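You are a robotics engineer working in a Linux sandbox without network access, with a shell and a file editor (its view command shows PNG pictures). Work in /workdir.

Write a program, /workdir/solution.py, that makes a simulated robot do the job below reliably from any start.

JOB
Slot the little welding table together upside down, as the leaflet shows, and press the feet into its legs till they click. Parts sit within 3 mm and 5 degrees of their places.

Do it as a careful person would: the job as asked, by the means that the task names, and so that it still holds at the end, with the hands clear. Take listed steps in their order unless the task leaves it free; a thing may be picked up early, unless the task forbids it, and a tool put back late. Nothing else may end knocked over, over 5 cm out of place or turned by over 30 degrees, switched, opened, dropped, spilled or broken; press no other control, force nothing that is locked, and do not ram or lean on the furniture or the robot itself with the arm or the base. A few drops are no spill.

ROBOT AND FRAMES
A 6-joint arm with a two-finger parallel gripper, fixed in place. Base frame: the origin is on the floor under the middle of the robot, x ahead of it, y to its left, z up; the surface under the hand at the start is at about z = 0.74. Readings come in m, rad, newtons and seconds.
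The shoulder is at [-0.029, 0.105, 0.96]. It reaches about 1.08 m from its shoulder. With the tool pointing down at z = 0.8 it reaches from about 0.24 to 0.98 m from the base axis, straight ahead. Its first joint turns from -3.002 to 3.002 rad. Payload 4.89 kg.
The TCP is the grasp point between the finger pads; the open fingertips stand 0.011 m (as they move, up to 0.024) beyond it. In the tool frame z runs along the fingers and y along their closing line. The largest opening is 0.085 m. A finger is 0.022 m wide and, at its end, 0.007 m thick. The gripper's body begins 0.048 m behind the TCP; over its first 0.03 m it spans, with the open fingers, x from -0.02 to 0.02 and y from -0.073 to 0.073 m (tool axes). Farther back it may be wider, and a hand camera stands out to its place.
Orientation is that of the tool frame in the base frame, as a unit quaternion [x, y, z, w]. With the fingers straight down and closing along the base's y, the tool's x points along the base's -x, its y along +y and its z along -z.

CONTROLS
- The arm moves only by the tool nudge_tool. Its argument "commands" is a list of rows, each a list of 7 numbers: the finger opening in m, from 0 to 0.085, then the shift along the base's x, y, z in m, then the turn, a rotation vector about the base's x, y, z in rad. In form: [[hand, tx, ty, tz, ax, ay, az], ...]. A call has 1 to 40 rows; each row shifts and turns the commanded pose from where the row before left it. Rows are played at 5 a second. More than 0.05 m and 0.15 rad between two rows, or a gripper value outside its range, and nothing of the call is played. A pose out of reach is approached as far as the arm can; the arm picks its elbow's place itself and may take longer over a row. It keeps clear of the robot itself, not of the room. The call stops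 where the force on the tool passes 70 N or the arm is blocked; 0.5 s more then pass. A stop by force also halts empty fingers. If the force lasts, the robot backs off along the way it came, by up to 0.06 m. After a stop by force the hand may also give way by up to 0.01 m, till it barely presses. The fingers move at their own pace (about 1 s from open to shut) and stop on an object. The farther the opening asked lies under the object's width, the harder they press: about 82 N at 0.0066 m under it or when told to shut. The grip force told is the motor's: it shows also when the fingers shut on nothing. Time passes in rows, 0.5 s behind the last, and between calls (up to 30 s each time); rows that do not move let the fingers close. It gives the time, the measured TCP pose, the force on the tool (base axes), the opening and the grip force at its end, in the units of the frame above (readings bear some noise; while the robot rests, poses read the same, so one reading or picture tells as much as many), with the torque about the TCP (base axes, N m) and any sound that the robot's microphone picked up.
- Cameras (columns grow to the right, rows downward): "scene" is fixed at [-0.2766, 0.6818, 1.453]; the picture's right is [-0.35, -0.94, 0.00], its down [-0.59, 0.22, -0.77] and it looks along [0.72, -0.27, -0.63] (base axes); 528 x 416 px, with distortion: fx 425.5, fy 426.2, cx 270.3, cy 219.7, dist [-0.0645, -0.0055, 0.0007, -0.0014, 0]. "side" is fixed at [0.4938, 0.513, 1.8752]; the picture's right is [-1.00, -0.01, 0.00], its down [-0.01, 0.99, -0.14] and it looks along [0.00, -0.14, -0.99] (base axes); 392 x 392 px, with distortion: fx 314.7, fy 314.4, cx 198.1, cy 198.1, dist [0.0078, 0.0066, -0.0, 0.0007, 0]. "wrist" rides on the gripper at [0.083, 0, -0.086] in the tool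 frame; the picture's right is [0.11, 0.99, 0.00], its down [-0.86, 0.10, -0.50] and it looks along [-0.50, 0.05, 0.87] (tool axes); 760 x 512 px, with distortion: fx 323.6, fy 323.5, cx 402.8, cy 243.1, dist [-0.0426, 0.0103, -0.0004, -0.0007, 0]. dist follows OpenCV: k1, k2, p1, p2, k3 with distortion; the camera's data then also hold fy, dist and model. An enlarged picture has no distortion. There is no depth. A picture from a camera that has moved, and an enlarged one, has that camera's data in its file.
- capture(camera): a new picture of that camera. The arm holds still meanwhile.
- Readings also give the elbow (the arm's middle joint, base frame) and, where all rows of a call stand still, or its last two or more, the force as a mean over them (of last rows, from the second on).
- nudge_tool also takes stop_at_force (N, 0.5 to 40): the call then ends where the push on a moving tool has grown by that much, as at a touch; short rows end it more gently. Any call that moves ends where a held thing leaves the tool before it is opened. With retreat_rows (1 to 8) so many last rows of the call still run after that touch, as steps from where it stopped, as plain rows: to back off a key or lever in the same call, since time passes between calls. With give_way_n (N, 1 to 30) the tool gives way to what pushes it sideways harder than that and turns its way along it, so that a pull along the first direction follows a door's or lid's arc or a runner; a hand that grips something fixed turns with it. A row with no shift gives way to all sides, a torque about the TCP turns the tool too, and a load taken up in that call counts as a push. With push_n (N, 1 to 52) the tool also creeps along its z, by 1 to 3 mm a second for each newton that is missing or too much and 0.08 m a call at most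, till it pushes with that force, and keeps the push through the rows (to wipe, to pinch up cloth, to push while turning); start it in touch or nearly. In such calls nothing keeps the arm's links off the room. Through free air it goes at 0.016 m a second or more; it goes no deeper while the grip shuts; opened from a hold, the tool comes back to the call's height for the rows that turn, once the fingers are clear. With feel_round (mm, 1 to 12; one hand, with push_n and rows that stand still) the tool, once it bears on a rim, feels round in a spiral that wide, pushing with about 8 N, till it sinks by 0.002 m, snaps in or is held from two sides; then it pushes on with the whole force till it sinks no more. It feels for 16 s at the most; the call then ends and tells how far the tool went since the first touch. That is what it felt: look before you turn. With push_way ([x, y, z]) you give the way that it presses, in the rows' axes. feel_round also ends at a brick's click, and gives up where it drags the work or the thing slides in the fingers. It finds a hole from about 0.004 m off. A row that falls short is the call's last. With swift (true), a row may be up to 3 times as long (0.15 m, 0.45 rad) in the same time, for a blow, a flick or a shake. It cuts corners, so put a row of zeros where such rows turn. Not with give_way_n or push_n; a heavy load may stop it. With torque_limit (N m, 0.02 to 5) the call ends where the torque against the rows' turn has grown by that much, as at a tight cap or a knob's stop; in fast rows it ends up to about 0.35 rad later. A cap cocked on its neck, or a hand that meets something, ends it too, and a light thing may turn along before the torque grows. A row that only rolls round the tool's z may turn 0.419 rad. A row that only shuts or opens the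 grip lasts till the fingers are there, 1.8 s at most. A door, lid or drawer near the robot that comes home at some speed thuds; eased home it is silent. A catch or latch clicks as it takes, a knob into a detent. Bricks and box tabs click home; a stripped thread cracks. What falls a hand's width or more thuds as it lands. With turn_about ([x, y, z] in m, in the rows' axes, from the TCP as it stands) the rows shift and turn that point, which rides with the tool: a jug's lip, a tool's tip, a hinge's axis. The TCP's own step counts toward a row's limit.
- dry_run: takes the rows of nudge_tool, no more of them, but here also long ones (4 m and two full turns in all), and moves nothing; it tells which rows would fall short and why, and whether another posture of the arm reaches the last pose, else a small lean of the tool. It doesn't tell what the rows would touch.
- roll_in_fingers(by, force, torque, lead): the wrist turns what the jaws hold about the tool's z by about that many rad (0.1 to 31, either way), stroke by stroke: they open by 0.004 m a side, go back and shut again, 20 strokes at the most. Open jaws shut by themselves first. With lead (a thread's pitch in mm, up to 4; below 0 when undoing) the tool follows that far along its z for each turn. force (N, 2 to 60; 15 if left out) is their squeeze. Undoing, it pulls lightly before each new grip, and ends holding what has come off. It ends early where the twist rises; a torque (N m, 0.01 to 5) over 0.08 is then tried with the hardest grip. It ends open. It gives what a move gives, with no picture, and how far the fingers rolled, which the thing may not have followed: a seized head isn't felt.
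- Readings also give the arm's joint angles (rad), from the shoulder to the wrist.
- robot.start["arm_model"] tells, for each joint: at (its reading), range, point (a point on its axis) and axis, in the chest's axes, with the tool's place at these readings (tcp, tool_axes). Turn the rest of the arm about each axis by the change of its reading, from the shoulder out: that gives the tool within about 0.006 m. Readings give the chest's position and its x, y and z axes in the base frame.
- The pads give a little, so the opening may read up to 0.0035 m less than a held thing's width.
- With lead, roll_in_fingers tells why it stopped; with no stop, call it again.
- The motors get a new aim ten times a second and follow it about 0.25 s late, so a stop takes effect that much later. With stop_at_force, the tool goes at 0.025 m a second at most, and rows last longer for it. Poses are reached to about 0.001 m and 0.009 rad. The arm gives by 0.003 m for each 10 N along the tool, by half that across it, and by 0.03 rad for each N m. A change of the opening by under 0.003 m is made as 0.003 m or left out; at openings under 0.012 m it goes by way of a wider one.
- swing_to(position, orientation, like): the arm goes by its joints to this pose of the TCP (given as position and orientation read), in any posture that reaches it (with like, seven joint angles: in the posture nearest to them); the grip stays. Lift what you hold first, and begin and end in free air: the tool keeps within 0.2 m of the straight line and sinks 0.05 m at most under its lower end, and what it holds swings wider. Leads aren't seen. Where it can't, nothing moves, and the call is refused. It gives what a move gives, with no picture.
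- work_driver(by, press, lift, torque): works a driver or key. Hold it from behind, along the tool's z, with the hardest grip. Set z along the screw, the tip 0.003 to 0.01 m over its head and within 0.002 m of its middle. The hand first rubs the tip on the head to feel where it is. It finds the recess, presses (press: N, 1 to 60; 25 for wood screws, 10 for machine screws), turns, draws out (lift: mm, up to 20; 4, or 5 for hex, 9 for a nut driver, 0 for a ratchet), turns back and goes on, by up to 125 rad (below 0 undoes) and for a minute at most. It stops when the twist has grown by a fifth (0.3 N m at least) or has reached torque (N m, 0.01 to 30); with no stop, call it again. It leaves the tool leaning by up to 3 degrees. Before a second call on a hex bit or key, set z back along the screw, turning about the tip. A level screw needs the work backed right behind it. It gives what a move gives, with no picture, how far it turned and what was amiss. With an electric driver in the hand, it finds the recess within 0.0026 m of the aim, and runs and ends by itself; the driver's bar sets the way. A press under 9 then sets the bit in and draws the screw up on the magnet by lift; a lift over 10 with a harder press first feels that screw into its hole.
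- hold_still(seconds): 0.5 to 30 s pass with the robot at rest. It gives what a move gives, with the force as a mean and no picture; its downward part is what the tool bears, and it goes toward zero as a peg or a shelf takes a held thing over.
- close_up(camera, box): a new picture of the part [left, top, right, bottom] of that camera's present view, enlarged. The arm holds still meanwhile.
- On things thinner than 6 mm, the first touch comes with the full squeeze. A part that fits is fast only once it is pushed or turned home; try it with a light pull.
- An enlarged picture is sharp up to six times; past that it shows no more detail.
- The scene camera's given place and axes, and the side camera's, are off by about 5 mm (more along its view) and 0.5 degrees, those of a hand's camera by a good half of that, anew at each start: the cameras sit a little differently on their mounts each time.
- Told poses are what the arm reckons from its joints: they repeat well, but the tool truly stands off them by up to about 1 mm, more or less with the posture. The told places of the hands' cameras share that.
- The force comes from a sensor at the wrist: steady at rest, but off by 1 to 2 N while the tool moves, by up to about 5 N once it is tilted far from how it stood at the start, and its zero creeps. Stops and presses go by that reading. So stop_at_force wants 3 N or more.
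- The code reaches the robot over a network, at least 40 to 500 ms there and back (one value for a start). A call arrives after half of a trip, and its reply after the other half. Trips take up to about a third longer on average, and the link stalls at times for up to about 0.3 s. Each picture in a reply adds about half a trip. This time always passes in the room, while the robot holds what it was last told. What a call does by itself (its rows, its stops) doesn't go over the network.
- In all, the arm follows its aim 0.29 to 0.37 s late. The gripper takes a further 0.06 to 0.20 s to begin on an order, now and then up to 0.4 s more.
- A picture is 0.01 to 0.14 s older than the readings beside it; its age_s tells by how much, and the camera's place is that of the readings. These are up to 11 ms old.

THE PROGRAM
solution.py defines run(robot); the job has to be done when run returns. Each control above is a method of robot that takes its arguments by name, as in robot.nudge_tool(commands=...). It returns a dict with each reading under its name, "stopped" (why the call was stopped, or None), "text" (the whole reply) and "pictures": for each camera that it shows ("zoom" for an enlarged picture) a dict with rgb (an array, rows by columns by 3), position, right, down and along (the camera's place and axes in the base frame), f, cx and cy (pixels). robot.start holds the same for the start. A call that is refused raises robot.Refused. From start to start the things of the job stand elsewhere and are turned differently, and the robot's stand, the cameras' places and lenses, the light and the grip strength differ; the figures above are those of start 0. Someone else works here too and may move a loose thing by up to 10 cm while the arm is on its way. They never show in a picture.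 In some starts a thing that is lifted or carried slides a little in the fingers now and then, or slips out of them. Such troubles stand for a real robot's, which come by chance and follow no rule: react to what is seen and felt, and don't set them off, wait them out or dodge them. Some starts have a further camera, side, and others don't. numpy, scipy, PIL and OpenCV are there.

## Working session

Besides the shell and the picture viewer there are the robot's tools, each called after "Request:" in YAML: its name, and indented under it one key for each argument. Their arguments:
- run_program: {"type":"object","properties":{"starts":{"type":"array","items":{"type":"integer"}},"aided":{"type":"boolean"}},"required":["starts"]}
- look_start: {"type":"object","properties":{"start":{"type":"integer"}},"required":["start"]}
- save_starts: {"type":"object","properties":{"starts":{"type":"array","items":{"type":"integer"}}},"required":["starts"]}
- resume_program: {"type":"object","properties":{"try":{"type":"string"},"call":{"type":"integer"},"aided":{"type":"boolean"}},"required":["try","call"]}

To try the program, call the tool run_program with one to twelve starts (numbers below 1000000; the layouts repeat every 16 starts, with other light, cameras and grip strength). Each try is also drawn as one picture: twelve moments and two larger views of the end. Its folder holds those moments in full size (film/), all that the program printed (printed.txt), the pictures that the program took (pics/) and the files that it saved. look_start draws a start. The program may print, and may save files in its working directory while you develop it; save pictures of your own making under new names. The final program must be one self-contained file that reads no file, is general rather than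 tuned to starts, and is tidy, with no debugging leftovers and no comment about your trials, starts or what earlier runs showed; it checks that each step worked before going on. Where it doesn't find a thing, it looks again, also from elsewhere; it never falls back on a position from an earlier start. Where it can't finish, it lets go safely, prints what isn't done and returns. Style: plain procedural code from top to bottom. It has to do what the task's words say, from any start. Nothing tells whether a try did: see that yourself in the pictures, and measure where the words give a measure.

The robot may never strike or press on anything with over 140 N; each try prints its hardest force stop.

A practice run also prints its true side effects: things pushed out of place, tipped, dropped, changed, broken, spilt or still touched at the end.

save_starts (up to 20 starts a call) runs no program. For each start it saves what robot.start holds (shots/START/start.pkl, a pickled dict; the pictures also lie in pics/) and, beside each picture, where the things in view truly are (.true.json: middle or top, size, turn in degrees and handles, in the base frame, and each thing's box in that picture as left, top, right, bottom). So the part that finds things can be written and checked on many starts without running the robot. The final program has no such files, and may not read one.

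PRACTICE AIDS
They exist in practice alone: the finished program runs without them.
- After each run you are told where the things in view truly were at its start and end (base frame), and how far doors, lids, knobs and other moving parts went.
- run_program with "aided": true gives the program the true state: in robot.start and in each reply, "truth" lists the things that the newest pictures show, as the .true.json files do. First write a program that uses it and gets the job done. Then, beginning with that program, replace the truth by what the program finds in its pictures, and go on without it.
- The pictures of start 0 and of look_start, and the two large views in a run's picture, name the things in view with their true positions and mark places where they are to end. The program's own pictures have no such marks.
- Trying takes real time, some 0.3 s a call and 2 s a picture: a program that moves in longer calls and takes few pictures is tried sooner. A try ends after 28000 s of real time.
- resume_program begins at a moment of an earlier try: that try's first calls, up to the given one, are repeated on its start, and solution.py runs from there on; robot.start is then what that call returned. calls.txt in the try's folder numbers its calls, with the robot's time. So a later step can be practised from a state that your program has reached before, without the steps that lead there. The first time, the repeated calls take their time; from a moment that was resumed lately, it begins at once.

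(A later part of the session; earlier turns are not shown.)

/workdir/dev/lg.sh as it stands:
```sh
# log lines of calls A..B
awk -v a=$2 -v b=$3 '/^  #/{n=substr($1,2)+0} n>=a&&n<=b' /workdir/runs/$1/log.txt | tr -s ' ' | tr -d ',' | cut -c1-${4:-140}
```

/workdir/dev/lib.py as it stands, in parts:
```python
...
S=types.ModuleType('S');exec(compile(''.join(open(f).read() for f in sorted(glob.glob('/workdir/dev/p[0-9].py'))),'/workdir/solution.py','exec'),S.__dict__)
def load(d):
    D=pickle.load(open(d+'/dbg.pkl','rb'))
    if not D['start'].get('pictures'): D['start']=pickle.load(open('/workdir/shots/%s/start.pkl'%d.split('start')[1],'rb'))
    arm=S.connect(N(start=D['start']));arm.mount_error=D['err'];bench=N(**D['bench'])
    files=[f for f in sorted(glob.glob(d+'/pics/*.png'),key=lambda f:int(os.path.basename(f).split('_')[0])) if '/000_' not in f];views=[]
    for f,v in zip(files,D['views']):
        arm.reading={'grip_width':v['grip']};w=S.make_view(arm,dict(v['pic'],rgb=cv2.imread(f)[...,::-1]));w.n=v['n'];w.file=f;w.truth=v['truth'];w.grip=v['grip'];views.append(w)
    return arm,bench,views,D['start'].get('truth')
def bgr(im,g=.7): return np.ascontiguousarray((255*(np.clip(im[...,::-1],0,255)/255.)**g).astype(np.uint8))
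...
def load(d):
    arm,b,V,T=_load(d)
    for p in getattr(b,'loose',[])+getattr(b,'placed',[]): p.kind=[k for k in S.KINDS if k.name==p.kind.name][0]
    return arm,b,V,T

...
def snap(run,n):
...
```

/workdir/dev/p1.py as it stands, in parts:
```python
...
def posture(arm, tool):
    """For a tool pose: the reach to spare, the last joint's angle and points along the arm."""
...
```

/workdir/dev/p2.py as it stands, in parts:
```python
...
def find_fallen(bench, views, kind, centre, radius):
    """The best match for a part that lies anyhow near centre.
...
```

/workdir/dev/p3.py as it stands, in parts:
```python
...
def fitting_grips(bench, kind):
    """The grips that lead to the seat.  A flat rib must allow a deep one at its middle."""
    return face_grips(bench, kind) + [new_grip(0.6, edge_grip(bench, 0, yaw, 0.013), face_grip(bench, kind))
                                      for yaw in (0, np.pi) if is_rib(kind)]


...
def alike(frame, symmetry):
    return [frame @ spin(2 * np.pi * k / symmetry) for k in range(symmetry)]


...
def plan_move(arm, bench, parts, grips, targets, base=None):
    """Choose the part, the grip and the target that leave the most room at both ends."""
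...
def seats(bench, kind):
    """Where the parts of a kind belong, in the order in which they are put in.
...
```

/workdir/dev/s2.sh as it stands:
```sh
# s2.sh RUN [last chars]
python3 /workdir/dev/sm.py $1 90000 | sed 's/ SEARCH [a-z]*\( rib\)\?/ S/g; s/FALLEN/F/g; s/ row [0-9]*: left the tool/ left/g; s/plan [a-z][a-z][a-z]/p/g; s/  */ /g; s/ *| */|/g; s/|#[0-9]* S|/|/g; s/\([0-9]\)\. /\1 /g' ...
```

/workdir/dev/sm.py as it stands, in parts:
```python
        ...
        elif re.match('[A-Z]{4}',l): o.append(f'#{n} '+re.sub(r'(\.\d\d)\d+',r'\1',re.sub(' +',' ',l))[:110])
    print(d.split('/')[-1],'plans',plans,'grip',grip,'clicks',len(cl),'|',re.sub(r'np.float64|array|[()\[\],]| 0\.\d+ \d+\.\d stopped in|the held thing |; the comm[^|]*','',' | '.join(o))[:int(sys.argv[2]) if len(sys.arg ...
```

Request:
run_program:
  starts: [2,3,6,15]
  aided: true

```text
start 2: the program ran to its end; ended at 1251 s after 571 calls; force stops 0; side effects: none; picture: runs/022_start2/film.png
truly, at the start (base frame, m): long rib middle [0.196, 0.709, 0.758], turned -47.0 degrees; cross rib middle [0.592, 0.373, 0.762], turned -47.0 degrees; table leg middle [0.246, 0.914, 0.79], turned -56.0 degrees; long rib middle [0.228, 0.738, 0.758], turned -47.0 degrees; cross rib middle [0.621, 0.341, 0.762], turned -47.0 degrees; table leg middle [0.4, 0.917, 0.79], turned -9.0 degrees; long rib middle [0.26, 0.768, 0.758], turned -47.0 degrees; cross rib middle [0.65, 0.309, 0.762], turned -47.0 degrees; table leg middle [0.382, 0.849, 0.79], turned -46.0 degrees; long rib middle [0.292, 0.797, 0.758], turned -47.0 degrees; cross rib middle [0.68, 0.278, 0.762], turned -47.0 degrees; table leg middle [0.426, 0.762, 0.79], turned -58.0 degrees; rubber foot middle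 [0.42, 0.421, 0.743], turned 118.0 degrees; rubber foot middle [0.702, 0.448, 0.743], turned -92.0 degrees; rubber foot middle [0.465, 0.322, 0.743], turned 35.0 degrees; rubber foot middle [0.819, 0.414, 0.743], turned 174.0 degrees
truly, at the end (base frame, m): long rib middle [0.479, 0.498, 0.752], turned 158.0 degrees; cross rib middle [0.422, 0.574, 0.756], turned -22.0 degrees; table leg middle [0.566, 0.447, 0.798], turned -22.0 degrees; long rib middle [0.467, 0.467, 0.752], turned 158.0 degrees; cross rib middle [0.391, 0.586, 0.756], turned -22.0 degrees; table leg middle [0.614, 0.569, 0.798], turned -22.0 degrees; long rib middle [0.516, 0.59, 0.752], turned 158.0 degrees; cross rib middle [0.574, 0.513, 0.756], turned -22.0 degrees; table leg middle [0.432, 0.642, 0.798], turned -22.0 degrees; long rib middle [0.528, 0.62, 0.752], turned 158.0 degrees; cross rib middle [0.604, 0.501, 0.756], turned -22.0 degrees; table leg middle [0.383, 0.519, 0.798], turned -22.0 degrees; rubber foot middle [0.432, 0.642, 0.861], turned 150.0 degrees; rubber foot middle [0.383, 0.519, 0.861], turned -48.0 degrees; rubber foot middle [0.614, 0.569, 0.861], turned 92.0 degrees; rubber foot middle [0.566, 0.447, 0.861], turned -141.0 degrees

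start 3: the program ran to its end; ended at 1451 s after 539 calls; force stops 0; side effects: none; picture: runs/022_start3/film.png
truly, at the start (base frame, m): long rib middle [0.384, 0.67, 0.776], turned -50.0 degrees; cross rib middle [0.763, 0.313, 0.78], turned -50.0 degrees; table leg middle [0.561, 0.885, 0.807], turned -32.0 degrees; long rib middle [0.416, 0.697, 0.776], turned -50.0 degrees; cross rib middle [0.79, 0.281, 0.78], turned -50.0 degrees; table leg middle [0.637, 0.818, 0.807], turned -54.0 degrees; long rib middle [0.448, 0.724, 0.776], turned -50.0 degrees; cross rib middle [0.817, 0.249, 0.78], turned -50.0 degrees; table leg middle [0.576, 0.789, 0.807], turned -54.0 degrees; long rib middle [0.48, 0.751, 0.776], turned -50.0 degrees; cross rib middle [0.844, 0.217, 0.78], turned -50.0 degrees; table leg middle [0.599, 0.667, 0.807], turned -48.0 degrees; rubber foot middle [0.571, 0.334, 0.761], turned -73.0 degrees; rubber foot middle [0.832, 0.1, 0.761], turned -52.0 degrees; rubber foot middle [0.87, 0.175, 0.761], turned 162.0 degrees; rubber foot middle [0.864, 0.419, 0.761], turned -75.0 degrees
truly, at the end (base frame, m): long rib middle [0.634, 0.424, 0.771], turned 153.0 degrees; cross rib middle [0.585, 0.503, 0.775], turned -27.0 degrees; table leg middle [0.711, 0.367, 0.815], turned -117.0 degrees; long rib middle [0.62, 0.396, 0.771], turned 153.0 degrees; cross rib middle [0.557, 0.517, 0.775], turned -27.0 degrees; table leg middle [0.758, 0.796, 0.762], turned 163.0 degrees; long rib middle [0.678, 0.509, 0.771], turned 153.0 degrees; cross rib middle [0.727, 0.431, 0.775], turned -27.0 degrees; table leg middle [0.6, 0.567, 0.815], turned -29.0 degrees; long rib middle [0.692, 0.538, 0.771], turned 153.0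 degrees; cross rib middle [0.755, 0.416, 0.775], turned -27.0 degrees; table leg middle [0.541, 0.452, 0.815], turned -27.0 degrees; rubber foot middle [0.571, 0.334, 0.761], turned -73.0 degrees; rubber foot middle [0.832, 0.1, 0.761], turned -52.0 degrees; rubber foot middle [0.87, 0.175, 0.761], turned 162.0 degrees; rubber foot middle [0.864, 0.419, 0.761], turned -75.0 degrees
Stopped: a leg could not be put into its place.
Not done: leg, 1 of 4 not fitted.
Not done: foot, 4 of 4 not fitted.

start 6: the program ran to its end; ended at 2502 s after 1120 calls; force stops 0; side effects: none; picture: runs/022_start6/film.png
truly, at the start (base frame, m): long rib middle [0.226, 0.58, 0.763], turned -49.0 degrees; cross rib middle [0.613, 0.23, 0.767], turned -49.0 degrees; table leg middle [0.451, 0.824, 0.794], turned -67.0 degrees; long rib middle [0.257, 0.607, 0.763], turned -49.0 degrees; cross rib middle [0.641, 0.199, 0.767], turned -49.0 degrees; table leg middle [0.439, 0.727, 0.794], turned -44.0 degrees; long rib middle [0.288, 0.634, 0.763], turned -49.0 degrees; cross rib middle [0.668, 0.168, 0.767], turned -49.0 degrees; table leg middle [0.384, 0.66, 0.794], turned -73.0 degrees; long rib middle [0.32, 0.661, 0.763], turned -49.0 degrees; cross rib middle [0.686, 0.129, 0.767], turned -48.0 degrees; table leg middle [0.446, 0.625, 0.794], turned -32.0 degrees; rubber foot middle [0.77, 0.269, 0.748], turned -151.0 degrees; rubber foot middle [0.832, 0.019, 0.748], turned 121.0 degrees; rubber foot middle [0.44, 0.243, 0.748], turned 28.0 degrees; rubber foot middle [0.877, 0.402, 0.748], turned 24.0 degrees
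truly, at the end (base frame, m): long rib middle [0.453, 0.399, 0.758], turned 123.0 degrees; cross rib middle [0.45, 0.491, 0.761], turned -57.0 degrees; table leg middle [0.597, 0.379, 0.802], turned -57.0 degrees; long rib middle [0.426, 0.382, 0.758], turned 123.0 degrees; cross rib middle [0.433, 0.517, 0.761], turned -57.0 degrees; table leg middle [0.389, 0.47, 0.802], turned -57.0 degrees; long rib middle [0.533, 0.451, 0.758], turned 123.0 degrees; cross rib middle [0.535, 0.358, 0.761], turned -57.0 degrees; table leg middle [0.495, 0.538, 0.802], turned -57.0 degrees; long rib middle [0.559, 0.467, 0.758], turned 123.0 degrees; cross rib middle [0.552, 0.332, 0.761], turned -57.0 degrees; table leg middle [0.491, 0.312, 0.802], turned 33.0 degrees; rubber foot middle [0.491, 0.312, 0.862], turned -136.0 degrees; rubber foot middle [0.389, 0.47, 0.862], turned 159.0 degrees; rubber foot middle [0.495, 0.538, 0.862], turned 42.0 degrees; rubber foot middle [0.949, 0.435, 0.748], turned -152.0 degrees
Stopped: a foot could not be put into its place.
Not done: foot, 1 of 4 not fitted.

start 15: the program ran to its end; ended at 2475 s after 898 calls; force stops 0; side effects: none; picture: runs/022_start15/film.png
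truly, at the start (base frame, m): long rib middle [0.225, 0.659, 0.764], turned -46.0 degrees; cross rib middle [0.628, 0.328, 0.768], turned -46.0 degrees; table leg middle [0.227, 0.872, 0.795], turned -73.0 degrees; long rib middle [0.255, 0.688, 0.764], turned -46.0 degrees; cross rib middle [0.657, 0.298, 0.768], turned -46.0 degrees; table leg middle [0.325, 0.824, 0.795], turned -47.0 degrees; long rib middle [0.285, 0.716, 0.764], turned -46.0 degrees; cross rib middle [0.685, 0.268, 0.768], turned -46.0 degrees; table leg middle [0.388, 0.774, 0.795], turned -33.0 degrees; long rib middle [0.315, 0.745, 0.764], turned -46.0 degrees; cross rib middle [0.714, 0.238, 0.768], turned -46.0 degrees; table leg middle [0.444, 0.71, 0.795], turned -40.0 degrees; rubber foot middle [0.41, 0.431, 0.75], turned 166.0 degrees; rubber foot middle [0.475, 0.327, 0.75], turned -11.0 degrees; rubber foot middle [0.567, 0.349, 0.75], turned 7.0 degrees; rubber foot middle [0.743, 0.489, 0.75], turned -118.0 degrees
truly, at the end (base frame, m): long rib middle [0.489, 0.493, 0.759], turned 136.0 degrees; cross rib middle [0.466, 0.583, 0.763], turned -44.0 degrees; table leg middle [0.227, 0.872, 0.795], turned -73.0 degrees; long rib middle [0.467, 0.471, 0.759], turned 136.0 degrees; cross rib middle [0.444, 0.604, 0.763], turned -44.0 degrees; table leg middle [0.325, 0.824, 0.795], turned -47.0 degrees; long rib middle [0.556, 0.562, 0.759], turned 136.0 degrees; cross rib middle [0.691, 0.431, 0.767], turned -42.0 degrees; table leg middle [0.388, 0.774, 0.795], turned -33.0 degrees; long rib middle [0.578, 0.584, 0.759], turned 136.0 degrees; cross rib middle [0.714, 0.238, 0.768], turned -46.0 degrees; table leg middle [0.444, 0.71, 0.795], turned -40.0 degrees; rubber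 foot middle [0.41, 0.431, 0.75], turned 166.0 degrees; rubber foot middle [0.475, 0.327, 0.75], turned -11.0 degrees; rubber foot middle [0.567, 0.349, 0.75], turned 7.0 degrees; rubber foot middle [0.756, 0.499, 0.75], turned -118.0 degrees
Stopped: a cross rib could not be put into its place.
Not done: cross rib, 2 of 4 not fitted.
Not done: leg, 4 of 4 not fitted.
Not done: foot, 4 of 4 not fitted.
```

```bash
cd /workdir; sh dev/s2.sh 022 500
```

```text
022_start2 plans 23 grip 57.4 clicks 4|...3 0.7 0.0|#135 look lon 0.1 0.5 -0.2 -0.3|#137 look lon 0.1 -0.6 -0.5 -0.0|#143 F 0.87 -0.1 -0.2 -0.6 90.|#143 p 0.79 0.0 22|#149 EDGE -3.45|#154 SHIFTED True 0|#165 F 0.89 0.4 0.1 0.3 90.|#171 EDGE -5.99|#178 TIPPED 0.00|#184 REGRIP 12.21|#194 pushed lon 8.2715|#198 REGRIP 0.00|#208 pushed lon 7.771|#212 REGRIP -0.1|#239 LOST cross rib 0.11|#257 REGRIP -0.38|#321 LOST cross rib 0.10|#332 F 0.88 -0.9 0.3 -0.5 90.|#338 EDGE -5.98|#345 TIPPED 0.00|#350 REGRIP -2.82|#570 DONE|#571 FINAL 1 1.7 1.2 0 
022_start3 plans 52 grip 31.1 clicks 0|...uts|#474 F 0.74 2 -0.1 0.7 89.|#474 DRAG 20 0 0.|#477 row 13: the arm was blocked forearm on something outs|#489 F 0.79 1.6 0.3 -0.5 89.|#489 DRAG 20 0 0.|#492 row 15: the arm was blocked forearm on something outs|#504 F 0.80 1.3 -0.6 0 90.|#504 DRAG 20 0 0.|#507 row 20: the arm was blocked forearm on something outs|#519 F 0.80 0.4 -1.9 0.3 90.|#519 DRAG 20 0 0.|#522 row 17: the arm was blocked forearm on something outs|#534 F 0.79 -1 0.6 0.1 90.|#534 TROUBLE a leg could not be put into its place
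022_start6 plans 41 grip 81.0 clicks 3|...#1059 pushed foo 12.4423|#1060 PUTBACK foot 0.16|#1073 p 0.95 -0.39 7|#1075 look foo 0.6 0.3 -0.0 -0.6|#1084 hand foo 0.63 x1.8 z0.6 p15 T-2.3 -0.5 4.7 180.0|#1086 pushed foo 4.6608|#1089 hand foo 0.69 x0.8 z0.7 p16 T-2.2 -0.4 4.4 179.0|#1091 pushed foo 5.6816|#1094 hand foo 0.69 x7.0 z5.6 p70 T-8.1 -0.7 -2.1 179.0|#1096 pushed foo 11.7542|#1099 hand foo 0.76 x-0.1 z-0.0 p10 T-7.4 -0.3 -2.5 174.0|#1101 pushed foo 11.8846|#1102 PUTBACK foot 0.16|#1115 TROUBLE a foot could not be put into its place
022_start15 plans 17 grip 82.4 clicks 0|...2 REGRIP 0.09|#739 pushed cro 32.3859|#743 REGRIP -0.00|#750 pushed cro 32.5769|#754 REGRIP 0.00|#761 pushed cro 32.4753|#762 PUTBACK cross rib 0.09|#775 F 0.79 0.5 0.6 0.6 8.|#787 REGRIP -0.41|#794 pushed cro 32.3927|#798 REGRIP -0.10|#805 pushed cro 32.5781|#809 REGRIP -0.10|#816 pushed cro 32.7707|#820 REGRIP 0.10|#827 pushed cro 32.6756|#828 PUTBACK cross rib 0.09|#841 F 0.61 15.1 -0.2 0.9 8.|#841 WIDER|#887 F 0.65 71.7 -300.3 -209.4 8.|#893 TROUBLE a cross rib could not be put into its place
```

```bash
cd /workdir; cat > dev/t14.py <<'E'
"""when did the placed first rib move"""
from lib import *
for run in sys.argv[1:]:
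    D=pickle.load(open(f'/workdir/runs/{run}/dbg.pkl','rb'));p=D['bench']['placed'][0].frame[:3,3]-[0,0,.02];last=None;o=[]
    for v in D['views']:
        T=[t for t in v['truth'] or [] if 'long' in t['name'] and np.linalg.norm(t['centre']-p)<.014]
        if T:
            c=np.array(T[0]['centre'])
            if last is not None and np.linalg.norm(c-last[1])>.0015: o.append(f"{last[0]}-{v['n']} {np.round((c-last[1])*1000)}")
            last=(v['n'],c)
    print(run,*o)
E
cd dev; python3 t14.py $(cd ../runs; ls -d 022* 021* 015* 019* 020*) | awk 'NF>1' | cut -c1-200; cd ..; sh dev/s2.sh 022_start3 9000 | cut -c1-1300
```

```text
021_start3 73-92 [ 9. -2. -7.]
021_start7 87-112 [  0.   0. -11.] 208-219 [1. 2. 0.]
022_start15 51-62 [  0.   0. -13.] 235-249 [5. 2. 0.]
022_start3 445-455 [ 4. -1.  0.] 474-485 [ 3. -1.  0.] 489-500 [ 3. -1.  0.]
022_start3 plans 52 grip 31.1 clicks 0|#53 0.012 0.1 {'heard': 'thud'}|#54 LOST long rib 0.08|#72 REGRIP 0.39|#129 REGRIP 3.65|#155 left|#156 LOST long rib 0.17|#220 LOST cross rib 0.11|#238 REGRIP -0.24|#282 LOST cross rib 0.11|#300 REGRIP -0.88|#330 pushed leg -3.6899|#392 left|#392 LOST leg 0.22|#403 F 0.69 0.8 -0.5 0.1 88.|#403 DRAG 7.8 18.42 0.|#417 F 0.85 -0.9 -1.7 0.5 89.|#417 DRAG 20 0 0.|#431 F 0.81 0.9 -0.8 0 89.|#431 DRAG 20 0 0.|#445 F 0.79 2 -0.1 -0.6 89.|#445 DRAG 20 0 0.|#459 F 0.73 -1.9 -0.2 -0.2 89.|#459 DRAG 20 0 0.|#461 row 19: the arm was blocked forearm on something outs|#462 row 11: the arm was blocked forearm on something outs|#474 F 0.74 2 -0.1 0.7 89.|#474 DRAG 20 0 0.|#477 row 13: the arm was blocked forearm on something outs|#489 F 0.79 1.6 0.3 -0.5 89.|#489 DRAG 20 0 0.|#492 row 15: the arm was blocked forearm on something outs|#504 F 0.80 1.3 -0.6 0 90.|#504 DRAG 20 0 0.|#507 row 20: the arm was blocked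 forearm on something outs|#519 F 0.80 0.4 -1.9 0.3 90.|#519 DRAG 20 0 0.|#522 row 17: the arm was blocked forearm on something outs|#534 F 0.79 -1 0.6 0.1 90.|#534 TROUBLE a leg could not be put into its place
```

```bash
cd /workdir; sh dev/lg.sh 022_start15 226 249 100 | grep -v picture; cd dev; cat > t12.py <<'E'
from lib import *
arm,b,views=snap('022_start3',403);ims=[]
for n in (399,):
    v=views(n,n+1)[0];ims.append(cv2.resize(bgr(v.lens['rgb'],.7),(450,303),interpolation=cv2.INTER_AREA))
arm,b,views=snap('022_start15',230)
v=views(222,235)[0];ims.append(cv2.resize(bgr(v.lens['rgb'],.7),(450,303),interpolation=cv2.INTER_AREA))
ims.append(cv2.resize(cv2.imread(sorted(glob.glob('/workdir/runs/022_start3/film/*'))[10]),(400,303),interpolation=cv2.INTER_AREA))
cv2.imwrite('foot.png',np.hstack(ims))
E
python3 t12.py
```

```text
look 0.0 [-0. -1.04 0.1 ]
SEARCH cross rib
 #227 580.2 10 [0.6098 0.4621 1.0051] [0.0 -0.6 -0.5] [0.12 0.02 0.0] 0.0852 0.1 
 #229 585.3 18 [0.5178 0.4232 0.995] [0.4 -0.2 0.0] [0.07 0.1 0.01] 0.0852 0.0 
 #231 593.2 32 [0.6593 0.4722 0.9953] [-0.5 -0.6 -0.1] [0.1 -0.06 -0.01] 0.0852 0.0 
FALLEN 0.7494 [-0.5 0.3 1.5 0. ]
PLAN cross rib [ 1.41 631.5 379.09 770.03 0. -74.42]
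 #233 617.3 20 [0.685 0.431 0.909] [0.2 0.3 0.6] [-0.04 0.05 0.0] 0.0852 0.1 
look 1.0 [-0.5 -0.29 -0.13]
 #236 620.9 3 [0.685 0.431 0.9089] [0.3 0.4 0.4] [-0.06 0.06 0.0] 0.0151 0.1 
 #237 622.9 5 [0.6856 0.4313 0.8172] [0.1 -0.7 0.6] [0.12 0.05 0.02] 0.0151 0.0 
 #238 626.7 14 [0.6848 0.4314 0.7716] [0.3 -1.1 0.2] [0.18 0.06 0.01] 0.0151 0.1 
 #239 628.9 3 [0.6846 0.4313 0.7716] [-0.8 -0.9 0.4] [0.22 -0.15 0.0] 0.0041 81.8 
 #240 631.6 9 [0.6853 0.4317 0.8113] [-0.4 -0.6 -2.3] [0.21 -0.15 -0.01] 0.0041 81.7 
 #241 634.3 8 [0.6252 0.519 0.8518] [0.1 -0.7 -2.2] [0.23 -0.07 -0.01] 0.0041 81.9 
 #242 636.8 3 [0.625 0.5187 0.8217] [0.4 -0.9 -1.7] [0.28 -0.03 0.01] 0.0041 81.2 
 #243 638.6 3 [0.622 0.5083 0.8232] [-0.1 -0.5 -2.1] [0.2 -0.12 -0.01] 0.0041 81.5 stopped in row 2:
 #244 640.0 15 [0.6224 0.5084 0.8229] [0.0 -0.7 -2.1] [0.23 -0.09 0.0] 0.0041 81.5 stopped in row 3:
REGRIP 8.2764
 #245 642.0 3 [0.6224 0.5085 0.8232] [-0.3 -0.2 0.2] [0.09 -0.01 -0.01] 0.0121 0.1 
 #246 646.9 22 [0.5719 0.4588 0.8158] [-3.7 0.0 0.1] [0.12 0.11 0.0] 0.0121 1.8 stopped in row 20: F
 #247 649.1 3 [0.5707 0.4615 0.8157] [-8.0 6.6 0.6] [0.21 0.28 -0.03] 0.0041 82.0 
 #248 651.0 5 [0.5794 0.4728 0.8226] [-3.3 -11.8 0.1] [-0.25 0.14 0.59] 0.0044 81.5 
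inhand 1.025 [-0.07 0.21 0. ] [ 0. -0. 5.9] T [ 3.1 0.7 -17.1 1. ]
```

View /workdir/dev/foot.png

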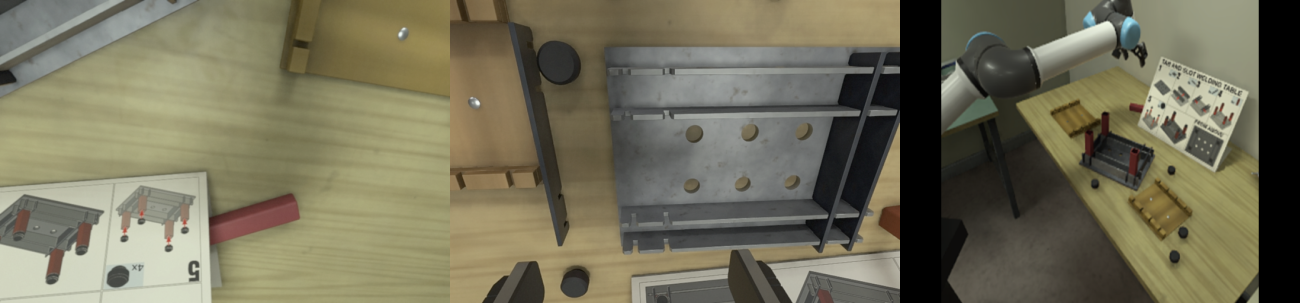

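```bash
cd /workdir; sh dev/lg.sh 022_start15 243 244 300 | cut -c80-; sh dev/lg.sh 019_start10 121 121 300 | cut -c1-260;  sh dev/lg.sh 019_start10 249 249 300 | cut -c1-260; grep -E "^ *243" runs/022_start15/calls.txt | cut -c1-300; cd dev; cat > t12.py <<'E'
from lib import *
arm,b,views=snap('022_start6',1073)
print([(p.kind.name,p.merit,p.fallen,(p.frame[2,3]-b.height)/b.scale,p.frame[2,2]) for p in b.loose])
arm,b,views=snap('022_start6',1067);V=views(1068,1073);c=V[0].truth
t=[t for t in c if t['tilt']>100 and 'foot' in t['name']][0];p=S.find_fallen(b,V,S.FOOT,np.r_[t['centre'][:2],b.height+.02],.1);print(p.merit,p.frame[2,2])
arm,b,views=snap('022_start15',232);p=[p for p in b.loose if p.fallen][0];seat=S.seats(b,p.kind)[2]
pl=S.plan_move(arm,b,[p],S.fitting_grips(b,p.kind),S.alike(seat.frame,2));print(S.posture(arm,pl.target@pl.grip.taking)[:2],S.posture(arm,pl.target@pl.grip.putting)[:2],arm.roll_limit)
E
python3 t12.py| sed 's/np.float64//g'
```

```text
1.5 stopped in row 2: F ro 
1.5 stopped in row 3: F ro 

 #121 277.7 4 [0.7503 0.5747 0.7933] [-0.2 0.4 -2.9] [-0.1 -0.09 0.0] 0.004 41.2 {'out of reach approached as far as the arm can': 'row 2 (row 2: joint 3 at its end (1 is at the shoulder); short by 0.004 m and 0.105 rad)'}
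 #249 516.4 3 [0.647 0.6723 0.9579] [0.0 0.3 -0.5] [-0.03 0.03 -0.02] 0.038 0.0 {'out of reach approached as far as the arm can': 'row 3 (row 3: joint 3 at its end (1 is at the shoulder); short by 0.008 m and 0.0 rad)'}
243 638.6 s nudge_tool
[('foot', (0.7211961128209767), False, (0.01838841610977758), (1.0))]
0.9148746476937619 -0.989391285420892
((0.15065430570100324), (-0.19843640302389276)) ((0.22350074356189453), (-0.2192067911162452)) 2.99433
```

```bash
cd /workdir; sh dev/lg.sh 019_start10 119 126 200 | grep -v "picture\|inhand" | sed 's/out of reach approached as far as the arm can//; s/joint 3 at its end (1 is at the shoulder);//' | cut -c1-135; sh dev/lg.sh 019_start10 244 251 80 | grep -v picture; grep -l "out of reach" runs/*/log.txt; python3 -c "
import pickle;D=pickle.load(open('runs/019_start10/dbg.pkl','rb'));print(D['start']['arm_model']['point'][0],D['start']['chest position'])"
```

```text
 #119 276.0 3 [0.7485 0.5732 0.7956] [0.4 0.3 -2.6] [-0.12 0.0 -0.01] 0.004 41.4 
 #121 277.7 4 [0.7503 0.5747 0.7933] [-0.2 0.4 -2.9] [-0.1 -0.09 0.0] 0.004 41.2 {'': 'row 2 (row 2:  short by 0.
 #122 280.6 12 [0.7503 0.5746 0.7871] [0.1 -0.2 -1.6] [-0.06 -0.06 -0.01] 0.004 41.5 stopped in row 12: F r 
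touch 0.0854
 #123 283.4 10 [0.7509 0.5755 0.7869] [-0.2 0.7 8.9] [-0.08 0.07 -0.01] 0.004 41.5 
 #124 285.0 5 [0.7457 0.571 0.7811] [2.5 1.5 -3.6] [-0.1 0.15 0.03] 0.004 41.0 
 #125 287.4 7 [0.7458 0.5708 0.7798] [1.1 0.4 -0.7] [-0.13 0.08 -0.01] 0.004 41.6 stopped in row 7: F ro 
pushed 0 0 0.7015
 #126 288.3 1 [0.7457 0.5708 0.7798] [4.8 4.0 -1.3] [-0.16 0.06 -0.04] 0.004 41.3 
 #244 508.2 9 [0.5331 0.7506 0.8813] [-0.3 -0.2 -2.5] [0.02 -0.03 -0.01] 0.0265 
 #245 510.7 9 [0.6492 0.6731 0.9226] [-0.3 0.5 -0.9] [-0.07 -0.05 -0.02] 0.0348 
 #246 512.5 3 [0.6491 0.6732 0.9226] [-0.2 0.6 -0.7] [-0.08 -0.03 -0.01] 0.0168 
LOST leg 0.1867
 #247 513.4 1 [0.6491 0.6731 0.9216] [-0.3 0.5 -0.4] [-0.08 -0.06 -0.02] 0.0168 
 #248 515.1 3 [0.6491 0.6731 0.9216] [-0.5 0.5 -0.7] [-0.09 -0.07 -0.02] 0.038 0
 #249 516.4 3 [0.647 0.6723 0.9579] [0.0 0.3 -0.5] [-0.03 0.03 -0.02] 0.038 0.0 
 #250 517.7 3 [0.6473 0.6717 0.9581] [-0.1 0.2 -0.3] [-0.01 0.0 -0.01] 0.038 0.0
 #251 519.0 3 [0.6486 0.6729 0.9665] [-0.1 -0.2 -0.7] [0.06 0.0 -0.03] 0.038 0.0
runs/011_start10/log.txt
runs/015_start7/log.txt
runs/019_start10/log.txt
[0.06, 0.0, 0.0] [-0.0001, -0.0001, 0.96]
```

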